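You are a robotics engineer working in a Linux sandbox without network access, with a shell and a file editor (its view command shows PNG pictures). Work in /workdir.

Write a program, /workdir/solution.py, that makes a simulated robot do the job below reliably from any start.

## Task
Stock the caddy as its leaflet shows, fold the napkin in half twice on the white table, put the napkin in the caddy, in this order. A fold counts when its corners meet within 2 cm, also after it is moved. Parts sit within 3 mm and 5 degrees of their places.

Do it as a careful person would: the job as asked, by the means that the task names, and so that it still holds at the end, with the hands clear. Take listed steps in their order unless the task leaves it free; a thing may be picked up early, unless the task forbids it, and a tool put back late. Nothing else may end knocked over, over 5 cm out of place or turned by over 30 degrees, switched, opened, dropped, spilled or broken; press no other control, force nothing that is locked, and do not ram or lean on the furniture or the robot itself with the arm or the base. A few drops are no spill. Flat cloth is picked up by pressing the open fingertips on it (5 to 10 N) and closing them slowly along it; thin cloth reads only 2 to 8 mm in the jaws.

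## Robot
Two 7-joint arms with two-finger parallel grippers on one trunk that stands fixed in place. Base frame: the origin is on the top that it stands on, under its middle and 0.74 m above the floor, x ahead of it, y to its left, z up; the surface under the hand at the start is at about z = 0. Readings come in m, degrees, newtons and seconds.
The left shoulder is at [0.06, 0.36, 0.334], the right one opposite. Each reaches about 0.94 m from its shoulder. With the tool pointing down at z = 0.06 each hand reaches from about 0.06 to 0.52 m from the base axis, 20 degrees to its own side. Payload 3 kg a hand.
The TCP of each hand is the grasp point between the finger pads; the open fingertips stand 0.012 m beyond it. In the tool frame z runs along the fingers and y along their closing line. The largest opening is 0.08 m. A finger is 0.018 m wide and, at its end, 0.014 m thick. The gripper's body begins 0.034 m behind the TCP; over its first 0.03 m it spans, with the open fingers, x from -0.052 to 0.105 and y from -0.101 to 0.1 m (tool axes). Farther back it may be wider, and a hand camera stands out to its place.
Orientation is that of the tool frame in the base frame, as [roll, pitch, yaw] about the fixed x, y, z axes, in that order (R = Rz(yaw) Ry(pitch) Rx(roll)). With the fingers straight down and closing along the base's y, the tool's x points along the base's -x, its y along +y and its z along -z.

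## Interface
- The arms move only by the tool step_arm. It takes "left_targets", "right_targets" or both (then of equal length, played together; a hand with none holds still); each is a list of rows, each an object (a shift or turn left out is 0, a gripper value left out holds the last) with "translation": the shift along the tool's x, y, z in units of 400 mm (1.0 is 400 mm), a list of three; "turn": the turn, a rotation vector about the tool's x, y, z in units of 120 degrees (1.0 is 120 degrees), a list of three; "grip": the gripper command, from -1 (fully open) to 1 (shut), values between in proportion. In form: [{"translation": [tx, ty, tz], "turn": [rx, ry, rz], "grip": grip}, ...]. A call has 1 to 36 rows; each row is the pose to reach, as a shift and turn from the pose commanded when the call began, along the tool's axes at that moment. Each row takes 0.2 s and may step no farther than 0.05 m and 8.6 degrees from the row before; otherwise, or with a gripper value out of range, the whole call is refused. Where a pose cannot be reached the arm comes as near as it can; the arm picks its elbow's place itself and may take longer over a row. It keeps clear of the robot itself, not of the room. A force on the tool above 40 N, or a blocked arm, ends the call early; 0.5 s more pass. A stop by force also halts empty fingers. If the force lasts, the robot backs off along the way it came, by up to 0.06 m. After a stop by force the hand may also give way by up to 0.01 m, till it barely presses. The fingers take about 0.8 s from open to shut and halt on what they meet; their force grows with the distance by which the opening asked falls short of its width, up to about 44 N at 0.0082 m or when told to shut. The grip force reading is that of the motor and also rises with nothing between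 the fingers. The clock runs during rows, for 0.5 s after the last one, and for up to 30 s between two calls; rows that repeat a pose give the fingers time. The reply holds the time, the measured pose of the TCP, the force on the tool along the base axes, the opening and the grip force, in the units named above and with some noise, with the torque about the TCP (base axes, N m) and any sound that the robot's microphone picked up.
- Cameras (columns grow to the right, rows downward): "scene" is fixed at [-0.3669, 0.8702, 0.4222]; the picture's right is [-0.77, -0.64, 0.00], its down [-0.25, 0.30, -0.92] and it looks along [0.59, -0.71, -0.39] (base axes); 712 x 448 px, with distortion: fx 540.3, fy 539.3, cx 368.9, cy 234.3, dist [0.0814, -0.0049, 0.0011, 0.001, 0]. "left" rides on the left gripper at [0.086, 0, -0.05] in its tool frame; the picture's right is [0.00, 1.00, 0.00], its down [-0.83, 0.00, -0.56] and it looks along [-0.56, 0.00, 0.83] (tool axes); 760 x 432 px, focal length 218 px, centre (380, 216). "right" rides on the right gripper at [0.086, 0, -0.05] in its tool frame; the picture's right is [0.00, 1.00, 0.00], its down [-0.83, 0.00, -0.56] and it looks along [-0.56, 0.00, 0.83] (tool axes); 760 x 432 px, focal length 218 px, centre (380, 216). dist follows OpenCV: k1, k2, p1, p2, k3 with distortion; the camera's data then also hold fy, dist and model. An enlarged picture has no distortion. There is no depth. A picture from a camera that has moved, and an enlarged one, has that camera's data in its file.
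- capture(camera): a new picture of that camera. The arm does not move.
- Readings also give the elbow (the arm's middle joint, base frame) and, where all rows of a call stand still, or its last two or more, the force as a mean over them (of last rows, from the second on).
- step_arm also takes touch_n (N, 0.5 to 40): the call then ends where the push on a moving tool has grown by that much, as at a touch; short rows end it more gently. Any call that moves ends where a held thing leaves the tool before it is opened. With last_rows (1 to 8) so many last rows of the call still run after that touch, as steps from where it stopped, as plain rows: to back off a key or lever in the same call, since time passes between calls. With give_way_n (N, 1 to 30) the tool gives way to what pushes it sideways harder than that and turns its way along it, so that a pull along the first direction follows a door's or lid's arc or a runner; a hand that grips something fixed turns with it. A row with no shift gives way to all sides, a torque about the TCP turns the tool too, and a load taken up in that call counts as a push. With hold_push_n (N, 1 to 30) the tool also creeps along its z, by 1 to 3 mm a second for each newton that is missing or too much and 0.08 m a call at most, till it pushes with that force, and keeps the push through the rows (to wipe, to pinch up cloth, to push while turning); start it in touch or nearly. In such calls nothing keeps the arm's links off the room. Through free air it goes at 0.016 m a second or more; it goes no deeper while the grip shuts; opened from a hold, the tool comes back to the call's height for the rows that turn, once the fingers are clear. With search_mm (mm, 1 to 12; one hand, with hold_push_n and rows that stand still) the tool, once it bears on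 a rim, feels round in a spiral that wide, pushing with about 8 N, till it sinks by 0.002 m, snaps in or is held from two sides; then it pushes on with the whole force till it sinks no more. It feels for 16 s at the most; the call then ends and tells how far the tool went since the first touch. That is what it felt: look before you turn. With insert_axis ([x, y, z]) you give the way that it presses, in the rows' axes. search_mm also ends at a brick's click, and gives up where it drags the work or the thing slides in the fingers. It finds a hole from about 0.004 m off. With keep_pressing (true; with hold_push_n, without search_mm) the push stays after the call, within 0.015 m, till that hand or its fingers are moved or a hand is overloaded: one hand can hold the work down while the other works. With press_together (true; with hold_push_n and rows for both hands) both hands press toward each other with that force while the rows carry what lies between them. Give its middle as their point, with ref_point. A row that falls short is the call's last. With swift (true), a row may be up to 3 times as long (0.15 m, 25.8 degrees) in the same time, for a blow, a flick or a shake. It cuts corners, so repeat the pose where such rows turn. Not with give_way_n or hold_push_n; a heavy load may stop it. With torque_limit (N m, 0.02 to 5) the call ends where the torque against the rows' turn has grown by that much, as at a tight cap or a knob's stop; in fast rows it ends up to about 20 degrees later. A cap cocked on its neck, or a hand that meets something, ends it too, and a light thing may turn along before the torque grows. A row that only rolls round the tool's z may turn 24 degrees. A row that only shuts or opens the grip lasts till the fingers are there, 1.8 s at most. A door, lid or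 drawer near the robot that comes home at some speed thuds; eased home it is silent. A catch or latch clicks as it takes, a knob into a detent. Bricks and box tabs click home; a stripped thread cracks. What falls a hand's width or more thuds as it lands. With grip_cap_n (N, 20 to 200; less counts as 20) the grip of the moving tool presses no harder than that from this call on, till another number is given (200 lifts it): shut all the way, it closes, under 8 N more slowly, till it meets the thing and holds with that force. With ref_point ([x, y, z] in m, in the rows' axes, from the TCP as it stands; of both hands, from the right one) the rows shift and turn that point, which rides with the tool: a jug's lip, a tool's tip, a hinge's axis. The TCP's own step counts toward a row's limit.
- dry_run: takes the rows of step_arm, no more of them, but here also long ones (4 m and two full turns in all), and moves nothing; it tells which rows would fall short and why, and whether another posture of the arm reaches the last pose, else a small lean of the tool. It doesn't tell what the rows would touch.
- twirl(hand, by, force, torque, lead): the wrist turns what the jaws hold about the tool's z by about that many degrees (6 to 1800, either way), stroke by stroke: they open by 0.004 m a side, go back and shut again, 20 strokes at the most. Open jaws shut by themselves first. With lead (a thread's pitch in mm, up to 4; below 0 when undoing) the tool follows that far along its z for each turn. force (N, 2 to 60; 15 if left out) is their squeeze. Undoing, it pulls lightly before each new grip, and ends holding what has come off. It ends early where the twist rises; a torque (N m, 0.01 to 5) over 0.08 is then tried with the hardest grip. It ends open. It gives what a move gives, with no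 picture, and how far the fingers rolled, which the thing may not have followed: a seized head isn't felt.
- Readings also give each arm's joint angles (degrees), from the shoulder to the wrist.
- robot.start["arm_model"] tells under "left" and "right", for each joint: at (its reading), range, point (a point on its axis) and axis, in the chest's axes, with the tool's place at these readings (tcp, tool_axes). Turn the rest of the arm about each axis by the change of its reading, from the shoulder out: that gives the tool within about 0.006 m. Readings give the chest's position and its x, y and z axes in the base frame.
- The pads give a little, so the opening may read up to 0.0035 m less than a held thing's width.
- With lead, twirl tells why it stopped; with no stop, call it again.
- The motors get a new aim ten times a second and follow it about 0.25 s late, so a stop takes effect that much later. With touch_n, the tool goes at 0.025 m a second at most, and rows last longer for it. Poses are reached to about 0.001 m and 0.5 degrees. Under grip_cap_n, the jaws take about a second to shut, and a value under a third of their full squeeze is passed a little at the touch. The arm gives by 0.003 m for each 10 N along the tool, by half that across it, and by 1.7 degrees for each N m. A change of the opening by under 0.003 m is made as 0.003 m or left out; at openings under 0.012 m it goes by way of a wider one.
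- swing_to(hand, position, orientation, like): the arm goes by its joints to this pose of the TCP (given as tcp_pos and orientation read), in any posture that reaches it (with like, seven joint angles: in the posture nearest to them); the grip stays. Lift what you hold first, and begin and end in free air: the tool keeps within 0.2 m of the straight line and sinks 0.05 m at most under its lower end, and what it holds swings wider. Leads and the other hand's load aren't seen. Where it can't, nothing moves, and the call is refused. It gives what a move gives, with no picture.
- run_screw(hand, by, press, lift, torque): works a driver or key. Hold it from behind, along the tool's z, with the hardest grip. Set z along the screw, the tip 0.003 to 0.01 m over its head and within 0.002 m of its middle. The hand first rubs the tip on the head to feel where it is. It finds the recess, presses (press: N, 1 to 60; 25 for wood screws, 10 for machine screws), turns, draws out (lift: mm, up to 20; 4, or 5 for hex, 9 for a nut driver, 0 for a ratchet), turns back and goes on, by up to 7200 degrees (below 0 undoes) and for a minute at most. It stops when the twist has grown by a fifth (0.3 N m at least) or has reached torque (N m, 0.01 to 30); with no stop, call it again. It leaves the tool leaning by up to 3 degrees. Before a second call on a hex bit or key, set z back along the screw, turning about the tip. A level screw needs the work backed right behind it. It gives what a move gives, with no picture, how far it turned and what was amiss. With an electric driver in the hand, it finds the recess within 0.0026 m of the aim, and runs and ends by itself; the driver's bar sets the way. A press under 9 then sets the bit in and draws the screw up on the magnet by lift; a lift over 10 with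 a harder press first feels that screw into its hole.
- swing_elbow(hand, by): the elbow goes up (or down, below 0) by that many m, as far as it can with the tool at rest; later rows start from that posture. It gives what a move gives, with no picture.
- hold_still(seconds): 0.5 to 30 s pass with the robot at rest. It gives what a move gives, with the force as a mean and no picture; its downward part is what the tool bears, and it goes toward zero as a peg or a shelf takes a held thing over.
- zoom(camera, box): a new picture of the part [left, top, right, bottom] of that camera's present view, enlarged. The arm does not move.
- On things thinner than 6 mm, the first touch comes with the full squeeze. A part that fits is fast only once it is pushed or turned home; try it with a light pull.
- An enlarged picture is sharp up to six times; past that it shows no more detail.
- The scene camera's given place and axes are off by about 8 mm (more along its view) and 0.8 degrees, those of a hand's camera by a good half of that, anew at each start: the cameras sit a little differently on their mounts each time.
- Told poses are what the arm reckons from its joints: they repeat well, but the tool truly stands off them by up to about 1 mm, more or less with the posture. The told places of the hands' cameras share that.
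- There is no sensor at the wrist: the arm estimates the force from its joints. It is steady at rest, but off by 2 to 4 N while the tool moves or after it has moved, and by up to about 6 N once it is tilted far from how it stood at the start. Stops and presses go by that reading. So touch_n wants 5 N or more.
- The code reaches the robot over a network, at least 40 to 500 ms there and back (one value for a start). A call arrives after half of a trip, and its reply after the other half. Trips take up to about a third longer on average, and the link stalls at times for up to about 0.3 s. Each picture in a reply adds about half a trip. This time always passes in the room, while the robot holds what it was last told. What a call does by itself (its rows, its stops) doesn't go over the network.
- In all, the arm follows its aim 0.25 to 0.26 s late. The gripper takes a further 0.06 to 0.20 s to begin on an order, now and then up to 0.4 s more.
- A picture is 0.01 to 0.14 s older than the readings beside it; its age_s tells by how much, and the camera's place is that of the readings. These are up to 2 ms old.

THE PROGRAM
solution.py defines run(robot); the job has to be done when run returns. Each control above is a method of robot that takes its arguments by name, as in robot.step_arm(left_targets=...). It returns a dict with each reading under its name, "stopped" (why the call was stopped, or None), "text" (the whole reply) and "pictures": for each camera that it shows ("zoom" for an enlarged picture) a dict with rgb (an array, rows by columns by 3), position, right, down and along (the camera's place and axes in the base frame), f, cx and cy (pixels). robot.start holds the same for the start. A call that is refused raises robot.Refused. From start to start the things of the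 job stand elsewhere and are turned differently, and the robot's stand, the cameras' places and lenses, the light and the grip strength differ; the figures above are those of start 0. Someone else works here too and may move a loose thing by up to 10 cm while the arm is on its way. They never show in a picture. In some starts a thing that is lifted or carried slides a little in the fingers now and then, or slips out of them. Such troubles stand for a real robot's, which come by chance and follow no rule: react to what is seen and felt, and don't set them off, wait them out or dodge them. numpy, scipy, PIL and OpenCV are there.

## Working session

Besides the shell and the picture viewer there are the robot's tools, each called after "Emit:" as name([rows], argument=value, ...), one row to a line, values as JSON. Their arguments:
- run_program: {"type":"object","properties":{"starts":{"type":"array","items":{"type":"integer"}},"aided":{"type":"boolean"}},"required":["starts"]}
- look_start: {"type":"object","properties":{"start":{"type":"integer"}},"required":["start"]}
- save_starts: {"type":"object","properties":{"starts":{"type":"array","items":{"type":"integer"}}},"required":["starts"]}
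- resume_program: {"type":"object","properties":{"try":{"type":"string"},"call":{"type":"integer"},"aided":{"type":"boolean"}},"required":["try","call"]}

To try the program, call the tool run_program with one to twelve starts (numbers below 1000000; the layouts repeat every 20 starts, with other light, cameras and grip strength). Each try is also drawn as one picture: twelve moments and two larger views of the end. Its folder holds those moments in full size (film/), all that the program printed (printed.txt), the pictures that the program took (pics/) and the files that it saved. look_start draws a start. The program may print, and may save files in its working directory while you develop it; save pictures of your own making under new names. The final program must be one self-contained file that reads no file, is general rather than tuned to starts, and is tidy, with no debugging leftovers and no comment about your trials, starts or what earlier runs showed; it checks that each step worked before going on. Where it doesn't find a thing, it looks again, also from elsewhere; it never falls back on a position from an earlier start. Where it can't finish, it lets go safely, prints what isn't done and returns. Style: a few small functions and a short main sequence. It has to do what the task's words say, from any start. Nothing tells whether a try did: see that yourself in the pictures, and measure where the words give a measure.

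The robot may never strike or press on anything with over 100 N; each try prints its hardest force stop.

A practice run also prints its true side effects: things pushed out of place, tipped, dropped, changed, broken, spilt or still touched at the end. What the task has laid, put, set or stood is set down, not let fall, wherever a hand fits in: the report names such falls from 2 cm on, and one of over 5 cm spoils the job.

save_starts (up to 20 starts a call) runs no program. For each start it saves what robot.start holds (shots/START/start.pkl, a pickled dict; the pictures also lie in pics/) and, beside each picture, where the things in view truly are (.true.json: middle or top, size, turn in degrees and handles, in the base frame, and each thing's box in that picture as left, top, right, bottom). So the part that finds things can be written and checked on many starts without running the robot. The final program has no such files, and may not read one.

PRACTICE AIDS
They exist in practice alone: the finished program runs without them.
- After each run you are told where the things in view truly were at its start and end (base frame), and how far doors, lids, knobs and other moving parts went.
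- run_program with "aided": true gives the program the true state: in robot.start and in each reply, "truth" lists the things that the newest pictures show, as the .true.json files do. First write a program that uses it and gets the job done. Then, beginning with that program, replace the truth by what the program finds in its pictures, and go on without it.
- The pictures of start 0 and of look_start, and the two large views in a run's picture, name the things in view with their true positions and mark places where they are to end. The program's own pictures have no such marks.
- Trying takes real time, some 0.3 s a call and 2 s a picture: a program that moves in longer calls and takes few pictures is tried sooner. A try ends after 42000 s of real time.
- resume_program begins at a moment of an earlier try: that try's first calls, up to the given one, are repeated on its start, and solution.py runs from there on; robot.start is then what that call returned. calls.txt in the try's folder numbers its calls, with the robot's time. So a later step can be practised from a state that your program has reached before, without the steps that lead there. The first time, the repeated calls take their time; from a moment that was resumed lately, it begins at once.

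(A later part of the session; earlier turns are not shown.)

```bash
cd /workdir; wc -l src/*; cat build.sh; cat src/60_cloth.py
```

```text
  213 src/10_motion.py
   79 src/20_sight.py
   52 src/30_parts.py
  106 src/35_partsight.py
  157 src/40_stock.py
   74 src/50_clothsight.py
  289 src/60_cloth.py
  970 total
#!/bin/bash
cat src/[0-8]*.py exp/dev.py "$@" > solution.py && python3 -m py_compile solution.py && date


# ---------------------------------------------------------------- handling the napkin

# The part of the table that both hands reach, the heading along which they draw the cloth side by side,
# and the bounds that they keep to while they work on it.
BENCH, AHEAD = np.array([0.38, -0.135]), 40
BOUNDS = np.float32([(0.12, -0.2), (0.3, -0.4), (0.78, -0.4), (0.78, -0.06), (0.54, -0.045), (0.54, 0.165), (0.12, 0.165)])
BENCH_AXES = towards(np.array([AHEAD, AHEAD + 90]))
ASIDE = {"left": Pose(0.33, 0.14, 0.25, -45), "right": Pose(0.5, -0.45, 0.27, 0)}
OVERVIEW = Pose(0.51, -0.21, 0.29, 0, 30)
SKIM, PLEAT, HANG = 0.019, 0.049, 0.145
OPEN_HAND = hand_points(WIDEST)


def bench(ahead, left):
    return BENCH + (ahead, left) @ BENCH_AXES


def see_napkin(arms):
    arms.swing("right", OVERVIEW)
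    return Napkin(Chart(look(arms, BENCH, 0.28, 0), BENCH, 0.3, 0.002))


def eased(arms, hand, grasp):
    """Near its own shoulder an arm cannot press lightly, so the wrist is tipped away from it as far as needed."""
    outward = grasp.spot - arms.links[hand].shoulder
    tilt = 280 * max(0.42 - length(outward), 0) / np.cos(np.radians(grasp.yaw - heading(outward)))
    return grasp._replace(tilt=tilt)


def workable(arms, hand, grasp):
    """Whether the hand has room for a pinch."""
    links = arms.links[hand]
    spots = (grasp.place + grasp.turn.apply(OPEN_HAND))[:, :2]
    return (-14 < grasp.tilt < 35 and length(grasp.spot - links.shoulder) < 0.76
            and abs(wrapped(grasp.yaw - links.middle_yaw(grasp.spot))) < 155
            and all(cv2.pointPolygonTest(BOUNDS, spot, False) > 0 for spot in spots))


def first_workable(arms, hand, napkin, grasps):
    grasps = (eased(arms, hand, grasp) for grasp in grasps if napkin.bears(grasp))
    return next((grasp for grasp in grasps if workable(arms, hand, grasp)), None)


def check_hold(arms, hands):
    if not all(0.0011 < arms.gap(hand) < 0.02 for hand in hands):
        raise Trouble("the napkin is not between the fingers")


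def pinch(arms, grasps, push=8, pinning=(0.0, 0.0)):
    """The pressed fingertips gather a pleat, then ease off and shut on it. The pinning finger stays put."""
    if None in grasps.values():
        raise Trouble("the napkin cannot be pinched where it lies")
    for hand, grasp in grasps.items():
        arms.swing(hand, grasp.height(0.13))
    arms.travel({hand: [grasp.height(0.045)] for hand, grasp in grasps.items()}, gap=PLEAT)
    arms.travel({hand: [grasp.height(SKIM + abs(grasp.tilt) / 10000)] for hand, grasp in grasps.items()})
    gaps, down = [PLEAT] * 5, grasp.turn.inv().apply(-UP).tolist()
    for _ in range(3):
        gaps += [*np.linspace(gaps[-1], 0.013, int((gaps[-1] - 0.013) / 0.0034) + 1)[1:]]
        shifts = np.outer(gaps[0] - np.array(gaps), pinning) / 2
        stopped = arms.grip(grasps, gaps, shifts, hold_push_n=push, insert_axis=down)["stopped"]
        if stopped and "left the tool" not in stopped:
            raise Trouble(f"a pinch ended early: {stopped}")
        gaps = [max(map(arms.gap, grasps))]
        if gaps[0] < 0.022:
            break
    arms.grip(grasps, [gaps[0], gaps[0], gaps[0] / 2, 0], rises=0.0015 + 0.0003 * push * (not stopped))
    print('   pinch',*[(h,vu(g.spot),round(g.yaw),round(g.tilt),arms.gap(h)) for h,g in grasps.items()],round(arms.now['time_s']),(arms.now['stopped'] or '')[:70]) #DEBUG
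    check_hold(arms, grasps)


def lift(arms, poses):
    arms.travel({hand: [arms.pose(hand).shifted(up=0.05), pose] for hand, pose in poses.items()}, speed=0.15)


def lay(arms, ends, bearing, hang, lead):
    """Trails cloth that hangs so far below the fingers onto the table behind them, and frees it."""
    check_hold(arms, ends)
    steps = [(hang + lead, hang + 0.015), (hang - 0.035, hang - 0.04), (0.02, 0.012), (0, 0)]
    arms.travel({hand: [end.shifted(-back * towards(bearing), up) for back, up in steps]
                 for hand, end in ends.items()}, speed=0.13)
    check_hold(arms, ends)


def span(arms):
    return length(arms.pose("left").place - arms.pose("right").place)


def abreast(arms, middle, z, bearing, apart):
    """Where both hands get when they move as one, to face the bearing on either side of a spot."""
    turn = wrapped(bearing + 90 - heading(arms.pose("left").spot - arms.pose("right").spot))
    return {hand: Pose(*(middle + side * apart / 2 * towards(bearing + 90)), z, arms.pose(hand).yaw + turn)
            for hand, side in SIDE.items()}


def lay_taut(arms):
    """Lifts the cloth with both hands, pulls it taut between them and draws it towards the robot."""
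    aloft = bench(0.05, 0), 0.36, AHEAD
    lift(arms, abreast(arms, *aloft, max(span(arms) - 0.015, 0.2)))
    arms.travel({hand: [pose] for hand, pose in abreast(arms, *aloft, 0.44).items()}, speed=0.02, touch_n=5)
    print('   taut %.3f'%span(arms),[round(float(arms.now[h+'_ft_force'][:2]@BENCH_AXES[1])) for h in SIDE]) #DEBUG
    apart = span(arms) - 0.007
    slant = np.interp(apart, (0.29, 0.36), (0, 1))
    bearing, hang = AHEAD + 18 * slant, 0.265 - 0.04 * slant
    end = bench(0.15 - hang, min(apart / 2 - 0.165, -0.02))
    lay(arms, abreast(arms, end, 0.022, bearing, apart), bearing + 180, hang, 0.015)
    lay_over(arms, SIDE, bearing + 180, 0.035)


def lay_over(arms, hands, bearing, sweep):
    """The jaws open, and the rear finger tips the standing pleat over ahead."""
    shifts = np.outer([0.005, 0.015, 0.025, (0.015 + sweep) / 2, sweep], towards(bearing))
    arms.grip(hands, [0.02, 0.04, 0.04, 0.04, 0.04], shifts, [0, 0, 0.002, 0.008, 0.02])


def let_go(arms):
    """Sets down what the hands hold, raises them and takes the left one out of the picture."""
    hands = [hand for hand in SIDE if arms.pose(hand).z < 0.2 or arms.gap(hand) < 0.03]
    if any(arms.gap(hand) < 0.03 for hand in hands):
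        arms.grip(hands, [0.04])
    if hands:
        arms.travel({hand: [arms.pose(hand).shifted(up=0.03)] for hand in hands})
        outward = np.clip(-0.05 - min((arms.pose(hand).spot - BENCH) @ BENCH_AXES[0] for hand in hands), 0, 0.08)
        arms.travel({hand: [arms.pose(hand).shifted(outward * BENCH_AXES[0]).height(max(arms.pose(hand).z, 0.14))]
                     for hand in hands}, gap=WIDEST)
    if "left" in hands:
        if span(arms) < 0.2:
            arms.move("left", arms.pose("left").shifted(0.16 * BENCH_AXES[1], 0.03))
        arms.swing("left", ASIDE["left"])


def edge_grasps(hand, edges, score):
    """Pinches that close along the outline, the best first."""
    return [Pose(*(edge.spot + 0.015 * towards(edge.inward)), 0, wrapped(edge.inward, -60 * SIDE[hand], 180))
            for edge in sorted(edges, key=score, reverse=True)]


def draw_out(arms):
    """Lets the cloth hang from the left hand and trails it over the table, its lowest corner last."""
    yaw = AHEAD - 90
    far = Pose(*bench(0, -0.17), 0.475, yaw).leaning(AHEAD + 90, 25)
    arms.move("left", arms.pose("left").shifted(up=0.12), far.shifted(0.015 * BENCH_AXES[1]))
    arms.move("left", far, speed=0.01)
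    arms.move("left", Pose(*bench(0.115, 0.22), 0.09, yaw), Pose(*bench(0.135, 0.27), 0.07, yaw - 20), speed=0.14)
    check_hold(arms, ["left"])


def first_hold(arms, napkin, attempt):
    """A corner for the left hand or, every other time, an outlying piece of hem."""
    corners = [Pose(*(tip.spot + 0.04 * towards(tip.inward)), 0, tip.inward)
               for tip in sorted(napkin.tips(), key=lambda tip: -tip.merit) if tip.merit > 0.3 and attempt % 2 == 0]
    hems = edge_grasps("left", napkin.edges(), lambda edge: edge.merit + 2 * length(edge.spot - napkin.middle))
    return first_workable(arms, "left", napkin, corners + hems)


def second_hold(arms, napkin, tried):
    """A piece of hem far from the left hand but short of the farthest corner, so that the halves hang unevenly."""
    held = arms.pose("left").spot
    best = length(napkin.outline - held).max() - 0.055
    far = [edge for edge in napkin.edges()
           if length(edge.spot - held) > 0.275 and all(length(edge.spot - spot) > 0.05 for spot in tried)]
    grasps = edge_grasps("right", far, lambda edge: edge.merit - 3 * max(length(edge.spot - held) - best, 0))
    return first_workable(arms, "right", napkin, grasps)


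def shake_out(arms, napkin, attempt):
    """Gets a heaped napkin into both hands, by a single layer at two points far apart."""
    arms.swing("right", ASIDE["right"])
    pinch(arms, {"left": first_hold(arms, napkin, attempt)})
    draw_out(arms)
    tried = []
    for tries_left in (1, 0):
        pinch(arms, {"right": second_hold(arms, see_napkin(arms), tried)})
        if arms.gap("right") < 0.0027 or not tries_left:
            return
        tried.append(arms.pose("right").spot)
        arms.grip(["right"], [0.04])
        arms.move("right", arms.pose("right").height(0.14))


def side_holds(arms, napkin):
    """A pinch for each hand at the ends of a long straight side that faces away from the robot, if there is one."""
    for right, left in napkin.sides():
        bearing, grasps = heading(left - right), {}
        for hand, end in (("right", right), ("left", left)):
            spots = napkin.nearest(end - SIDE[hand] * np.arange(0.016, 0.12, 0.004)[:, None] * towards(bearing))
            grasps[hand] = first_workable(arms, hand, napkin, [
                Pose(*(spot + 0.034 * towards(bearing + 90)), 0, bearing - 180) for spot in spots])
        if (all(grasps.values()) and abs(wrapped(bearing - AHEAD - 80)) < 40
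                and length(grasps["left"].spot - grasps["right"].spot) > 0.19):
            return grasps
    return None


def shape(napkin, ahead, across, blunt):
    """The napkin's corners, if it lies as a rectangle with its sides in those ranges, else None."""
    corners = napkin.frame(AHEAD)
    sides, (least, most) = length(np.roll(corners, -1, 0) - corners), np.transpose([ahead, across] * 2)
    missing = length(napkin.nearest(corners) - corners)
    if (sides>least-0.05).all(): print('   shape',np.round(1000*sides).astype(int).tolist(),np.round(1000*missing).astype(int).tolist()) #DEBUG
    return corners if np.all((least < sides) & (sides < most) & (missing < blunt)) else None


def spread(arms):
    retaken = False
    for attempt in range(12):
        napkin = see_napkin(arms)
        corners = shape(napkin, (0.255, 0.335), (0.3, 0.34), (0.035, 0.015, 0.015, 0.035))
        if corners is not None:
            return corners
        print('   A%.2f'%(napkin.area/CLOTH**2)) #DEBUG
        if arms.now['time_s']>GIVE_UP: raise RuntimeError('no spread') #DEBUG
        doubled = retaken and napkin.area < 0.6 * CLOTH ** 2
        grasps = None if doubled else side_holds(arms, napkin)
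        retaken = False
        try:
            if grasps:
                pinch(arms, grasps)
                retaken = True
            else:
                shake_out(arms, napkin, attempt)
            lay_taut(arms)
        except Trouble as trouble:
            print('TROUBLE',trouble) #DEBUG
        let_go(arms)
    raise Trouble("the napkin would not lie open")


def fold_first(arms, corners):
    """Lifted by the middles of two opposite hems, the napkin hangs in halves and is laid down so."""
    grasps = {}
    for hand, near, far in (("right", *corners[:2]), ("left", *corners[:1:-1])):
        along, left = towards(heading(far - near) + np.array([0, 90]))
        grasp = Pose(*(far - CLOTH / 2 * along - SIDE[hand] * 0.014 * left), 0, heading(-left))
        grasps[hand] = eased(arms, hand, grasp)
    pinch(arms, grasps)
    apart = span(arms) + 0.003
    lift(arms, abreast(arms, bench(0.03, -0.025), HANG + 0.05, AHEAD, apart))
    shot(arms,'hang1') #DEBUG
    lay(arms, abreast(arms, bench(-0.072, -0.025), 0.022, AHEAD, apart), AHEAD + 180, HANG, 0.04)
    lay_over(arms, SIDE, AHEAD + 180, 0.05)
    let_go(arms)


def fold_second(arms, corners):
    """The left hand pleats both hems at their middle, the right one takes the same pleat at the first crease."""
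    bearing = heading(corners[2:].sum(0) - corners[:2].sum(0)) - 90
    along, left = towards(bearing + np.array([0, 90]))
    hem = Pose(*(corners[1:3].mean(0) - 0.02 * along), 0, bearing, 33)
    crease = Pose(*(hem.spot - 0.124 * along), 0.0175, bearing)
    arms.swing("right", crease.shifted(-0.2 * left, 0.15))
    pinch(arms, {"left": hem}, 14)
    shot(arms,'pinch2','left') #DEBUG
    over = crease.shifted(-0.016 * along, 0.028)
    arms.move("right", over.shifted(-0.08 * left, 0.015), over, crease.shifted(-0.012 * along, 0.012), gap=PLEAT)
    arms.move("right", crease, speed=0.08)
    arms.grip(["right"], np.linspace(0.04, 0, 6))
    print('   R',arms.gap('right')); shot(arms,'both','left') #DEBUG
    check_hold(arms, SIDE)
    ends = {"left": Pose(*bench(0.06, -0.09), 0.025, AHEAD, 33), "right": Pose(*bench(-0.064, -0.09), 0.022, AHEAD)}
    lift(arms, {hand: end.shifted(0.1 * left, HANG + 0.03) for hand, end in ends.items()})
    shot(arms,'hang2') #DEBUG
    lay(arms, ends, AHEAD - 90, HANG, 0.035)
    shot(arms,'laid2','left') #DEBUG
    lay_over(arms, SIDE, AHEAD - 90, 0.05)
    let_go(arms)


def stow(arms, corners, caddy):
    """Takes the folded napkin by its second crease and draws it low over the caddy's rim into the tray."""
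    yaw = heading(corners[1] - corners[0])
    inward = towards(yaw + 90)
    grasp = Pose(*(corners[:2].mean(0) + 0.01 * inward), 0, yaw, 20)
    pinch(arms, {"right": grasp}, pinning=inward)
    shot(arms,'pinch3') #DEBUG
    gate, inside, end = (Pose(*caddy.spot(TRAY_MIDDLE + (aside, ahead)), z, caddy.angle + turn, 20)
                         for aside, ahead, z, turn in ((-0.015, 0.17, 0.062, -18), (0, -0.01, 0.062, 0), (0, -0.048, 0.03, 0)))
    arms.move("right", grasp.height(0.03), gate, speed=0.07)
    shot(arms,'gate') #DEBUG
    if DRY: arms.move('right',gate.height(0.024)); lay_over(arms,['right'],-90,0.035); return let_go(arms) #DEBUG
    arms.move("right", inside, speed=0.07)
    shot(arms,'inside') #DEBUG
    arms.move("right", end, speed=0.07)
    shot(arms,'end') #DEBUG
    check_hold(arms, ["right"])
    lay_over(arms, ["right"], caddy.angle - 90, 0.03)
    arms.move("right", arms.pose("right").shifted(up=0.05), end.height(0.2))
```

```bash
cd /workdir; cat src/10_motion.py; cat exp/e19.py; cat exp/cl.py
```

```text
"""Stocks the table caddy as its leaflet shows, folds the napkin in half twice and lays it in the caddy."""
from collections import namedtuple
from itertools import product

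import cv2
import numpy as np
from scipy import ndimage
from scipy.optimize import least_squares
from scipy.spatial.transform import Rotation

SIDE = {"left": 1, "right": -1}
UP = np.array([0.0, 0.0, 1.0])
WIDEST = 0.08
FLIP = Rotation.from_euler("y", 180, degrees=True)


class Trouble(Exception):
    """A step did not work."""


def at(spot, z):
    return np.array([spot[0], spot[1], z], float)


def towards(degrees):
    angle = np.radians(degrees)
    return np.stack([np.cos(angle), np.sin(angle)], -1)


def heading(vector):
    return np.degrees(np.arctan2(vector[1], vector[0]))


def length(vector):
    return np.linalg.norm(vector, axis=-1)


def wrapped(degrees, middle=0.0, period=360.0):
    return (degrees - middle + period / 2) % period - period / 2 + middle


# ---------------------------------------------------------------- arms

class Pose(namedtuple("Pose", "x y z yaw tilt lean", defaults=(0.0, 0.0))):
    """Fingers down. Yaw 0 has the camera on the robot's side, tilt raises the camera, lean tips the hand sideways."""

    @property
    def place(self):
        return np.array(self[:3])

    @property
    def spot(self):
        return np.array(self[:2])

    @property
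    def turn(self):
        return Rotation.from_euler("xyz", [self.lean, self.tilt, self.yaw], degrees=True) * FLIP

    def height(self, z):
        return self._replace(z=z)

    def shifted(self, across=(0.0, 0.0), up=0.0):
        return self._replace(x=self.x + across[0], y=self.y + across[1], z=self.z + up)

    def leaning(self, bearing, angle):
        """The same place and yaw, with the wrist tipped by that angle towards the bearing."""
        tilt, lean = angle * towards(self.yaw - bearing)
        return self._replace(tilt=tilt, lean=lean)


class Linkage:
    """One arm's kinematics, to tell beforehand what posture a move leads to."""

    def __init__(self, hand, start):
        self.side = SIDE[hand]
        self.model = {key: np.array(value) for key, value in start["arm_model"][hand].items()}
        self.chest = np.array(start["chest position"]), np.array(start["chest axes"]).T
        self.shoulder = (self.chest[0] + self.chest[1] @ self.model["point"][0])[:2]

    def forward(self, joints):
        model, (shift, turn), axes, points = self.model, self.chest, [], []
        spins = Rotation.from_rotvec(model["axis"] * (joints - model["at"])[:, None], degrees=True).as_matrix()
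        for axis, point, spin in zip(model["axis"], model["point"], spins):
            axes.append(turn @ axis)
            points.append(turn @ point + shift)
            shift, turn = shift + turn @ (point - spin @ point), turn @ spin
        return turn @ model["tcp"] + shift, turn @ model["tool_axes"].T, np.array(axes), np.array(points)

    def solve(self, joints, pose, rounds=3):
        joints, place, turn = np.array(joints, float), pose.place, pose.turn.as_matrix()
        for _ in range(rounds):
            tcp, tool, axes, points = self.forward(joints)
            miss = np.r_[place - tcp, Rotation.from_matrix(turn @ tool.T).as_rotvec()]
            slope = np.vstack([np.cross(axes, tcp - points).T, axes.T])
            step = np.degrees(slope.T @ np.linalg.solve(slope @ slope.T + 1e-5 * np.eye(6), miss))
            joints += step / max(1.0, np.abs(step).max() / 20)
        return joints

    def middle_yaw(self, spot):
        return heading(spot - self.shoulder) + self.side * self.model["range"][6].mean()

    def unwound(self, pose):
        """The same pose with its yaw counted the way round that the wrist can turn."""
        return pose._replace(yaw=wrapped(pose.yaw, self.middle_yaw(pose.spot)))

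    def easy_posture(self, pose):
        """Joint angles for a pose with the elbow straight up."""
        pose, bearing = self.unwound(pose), heading(pose.spot - self.shoulder)
        joints = np.array([-self.side * bearing, 10, 0, 120, 0, 50, self.side * (pose.yaw - bearing)])
        for _ in range(4):
            joints[0], joints[2] = joints[0] + joints[2] / 2, joints[2] / 2
            joints = self.solve(joints, pose, 5)
        return joints

    def follows(self, joints, poses, spare=0.5):
        """Whether the arm gets through the poses with its joints off their ends and its elbow tucked in."""
        low, high = self.model["range"].T
        for pose in poses:
            joints = self.solve(joints, pose)
            tcp, _, _, points = self.forward(joints)
            if (length(tcp - pose.place) > 0.003 or min(*(joints - low), *(high - joints)) < spare
                    or self.side * (points[3][1] - self.shoulder[1]) > 0.17):
                return False
        return True


def between(routes, speed=0.2):
    """Cuts routes of equally many poses, one for each hand, into rows."""
    routes = np.array(routes, float)
    rows = []
    for first, last in zip(routes.swapaxes(0, 1), routes.swapaxes(0, 1)[1:]):
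        step = last - first
        count = int(max(length(step[:, :3]).max() / (0.2 * speed), length(step[:, 3:]).max() / 7.5)) + 1
        rows += [first + step * (row + 1) / count for row in range(count)]
    return [[Pose(*pose) for pose in track] for track in np.swapaxes(rows, 0, 1)]


class Arms:
    """The robot's controls in base coordinates, with its newest readings."""

    def __init__(self, robot):
        self.robot = robot
        self.now = dict(robot.start)
        self.links = {hand: Linkage(hand, robot.start) for hand in SIDE}
        self.mount = np.zeros(6)

    def call(self, name, **arguments):
        try:
            reply = getattr(self.robot, name)(**arguments)
        except self.robot.Refused as refusal:
            raise Trouble(f"{name} was refused: {refusal}") from None
        self.now.update(reply)
        return reply

    def pose(self, hand):
        turn = Rotation.from_euler("xyz", self.now[hand + "_orientation"], degrees=True)
        lean, tilt, yaw = (turn * FLIP).as_euler("xyz", degrees=True)
        return self.links[hand].unwound(Pose(*self.now[hand + "_tcp_pos"], yaw, tilt, lean))

    def gap(self, hand):
        return self.now[hand + "_finger_gap"]

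    def rows(self, hand, poses, gaps):
        here = self.pose(hand)
        back = here.turn.inv()
        rows = [{"translation": (back.apply(pose.place - here.place) / 0.4).tolist(),
                 "turn": ((back * pose.turn).as_rotvec(degrees=True) / 120).tolist()} for pose in poses]
        for row, gap in zip(rows, gaps):
            row["grip"] = float(np.clip(1 - 2 * gap / WIDEST, -1, 1))
        return rows

    def travel(self, routes, speed=0.2, gap=None, **options):
        """Takes the hands together through their poses on straight lines."""
        lines = [[self.pose(hand), *map(self.links[hand].unwound, route)] for hand, route in routes.items()]
        tracks = dict(zip(routes, between(lines, speed)))
        for hand, track in tracks.items():
            if not self.links[hand].follows(self.now[hand + "_joint angles"], track):
                raise Trouble(f"the {hand} arm cannot make a move safely")
        for first in range(0, len(track), 36):
            reply = self.call("step_arm", **options, **{
                hand + "_targets": self.rows(hand, track[first:first + 36], [] if gap is None else [gap])
                for hand, track in tracks.items()})
            if "out of reach" in reply["text"] or reply["stopped"] and "touch_n" not in options:
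                raise Trouble(f"a move ended early: {reply['stopped'] or 'out of reach'}")
            if reply["stopped"]:
                break
        return reply

    def move(self, hand, *route, **options):
        return self.travel({hand: route}, **options)

    def settle(self, hand, *route, **options):
        """A move that takes out what the arm falls short by at its end."""
        if len(route) > 1 or length(self.pose(hand).place - route[0].place) > 0.002:
            self.move(hand, *route, **options)
        for _ in range(2):
            if length(self.pose(hand).spot - route[-1].spot) > 0.0004:
                self.move(hand, route[-1])

    def swing(self, hand, pose):
        """Goes through free air by the joints, which also brings the elbow back up."""
        self.call("swing_to", hand=hand, position=pose.place.tolist(),
                  orientation=pose.turn.as_euler("xyz", degrees=True).tolist(),
                  like=self.links[hand].easy_posture(pose).tolist())
        if length(self.pose(hand).place - pose.place) > 0.01:
            raise Trouble(f"the {hand} arm did not get where it was sent")

    def grip(self, hands, gaps, shifts=0.0, rises=0.0, **options):
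        """Works the jaws, a row for each gap, with a small move of the hand to go with each."""
        moves = list(zip(np.broadcast_to(shifts, (len(gaps), 2)), np.broadcast_to(rises, len(gaps))))
        return self.call("step_arm", **options, **{
            hand + "_targets": self.rows(hand, [self.pose(hand).shifted(*move) for move in moves], gaps)
            for hand in hands})
def main(a):
    global CAP,GIVE_UP,DRY
    s=which(a); CAP=900; DRY=s in CLOTH_ONLY
    if DRY: a.mount=np.array(MOUNTS[s]); caddy=Caddy(0.357,-0.52,0)
    a.swing('left',ASIDE['left'])
    if not DRY: caddy=stock_caddy(a); a.move('right',a.pose('right').height(0.22)); print('MOUNT',a.mount.round(5).tolist(),caddy)
    GIVE_UP=a.now['time_s']+150
    KIND[0]='spread'; q=spread(a); print('   FLAT',vu(corners(a)),vu(q))
    fold_first(a,q); KIND[0]='fold1'; n=see_napkin(a); gaps(corners(a),'1')
    q=shape(n,(0.13,0.2),(0.29,0.36),0.04)
    fold_second(a,q); KIND[0]='fold2'; n=see_napkin(a); gaps(corners(a),'2')
    q=shape(n,(0.12,0.21),(0.12,0.21),0.04)
    stow(a,q,caddy); KIND[0]='carry'
    if DRY: see_napkin(a)
    else: a.move('right',Pose(0.42,-0.5,0.25,0,30)); look(a,caddy.spot(),0.2,0.01)
    gaps(corners(a),'3')
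CLOTH_ONLY=(1,4,5,8,9,10)

def P(*v): return np.array(v,float)
def vu(p): return np.round(1000*(np.array(p)[...,:2]-BENCH)@BENCH_AXES.T).astype(int).tolist()
def nap(a,tag=''):
    t=truth(a,'napkin')
    if t:
        c=np.array(t[0]['own_corners'])
        print('   T',tag,vu(c),'z',np.round(c[:,2]*1000).astype(int),'open',t[0]['lies_open'],'top',t[0]['top_z'])
        return c
def gaps(c,tag=''):
    if c is not None: print('   GAPS',tag,{f'{i}{j}':int(1000*length(c[i]-c[j])) for i,j in combinations(range(4),2) if length(c[i]-c[j])<0.12})
_look=look
KIND=['survey']
def look(a,*x):
    v=_look(a,*x); note(a,KIND[0])
    if KIND[0]!='survey': nap(a,KIND[0])
    return v
def shot(a,tag,cam='right',box=None):
    a.call('zoom',camera=cam,box=box) if box else a.call('capture',camera=cam)
    note(a,tag); return nap(a,tag)
def corners(a):
    t=truth(a,'napkin'); return np.array(t[0]['own_corners']) if t else None
def draglay(a,h,d,drop,run,z1=0.02):
    p=a.pose(h)
    return [p.height(drop+0.03).shifted(-0.02*d),p.height(drop+0.03).shifted((run-drop-0.05)*d),p.height(drop-0.02).shifted((run-drop+0.02)*d),p.height(0.035).shifted((run-0.025)*d),p.height(z1).shifted(run*d)]
def begin(a):
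    s=which(a); a.mount=np.array(MOUNTS[s]); a.swing('left',ASIDE['left']); return s
```

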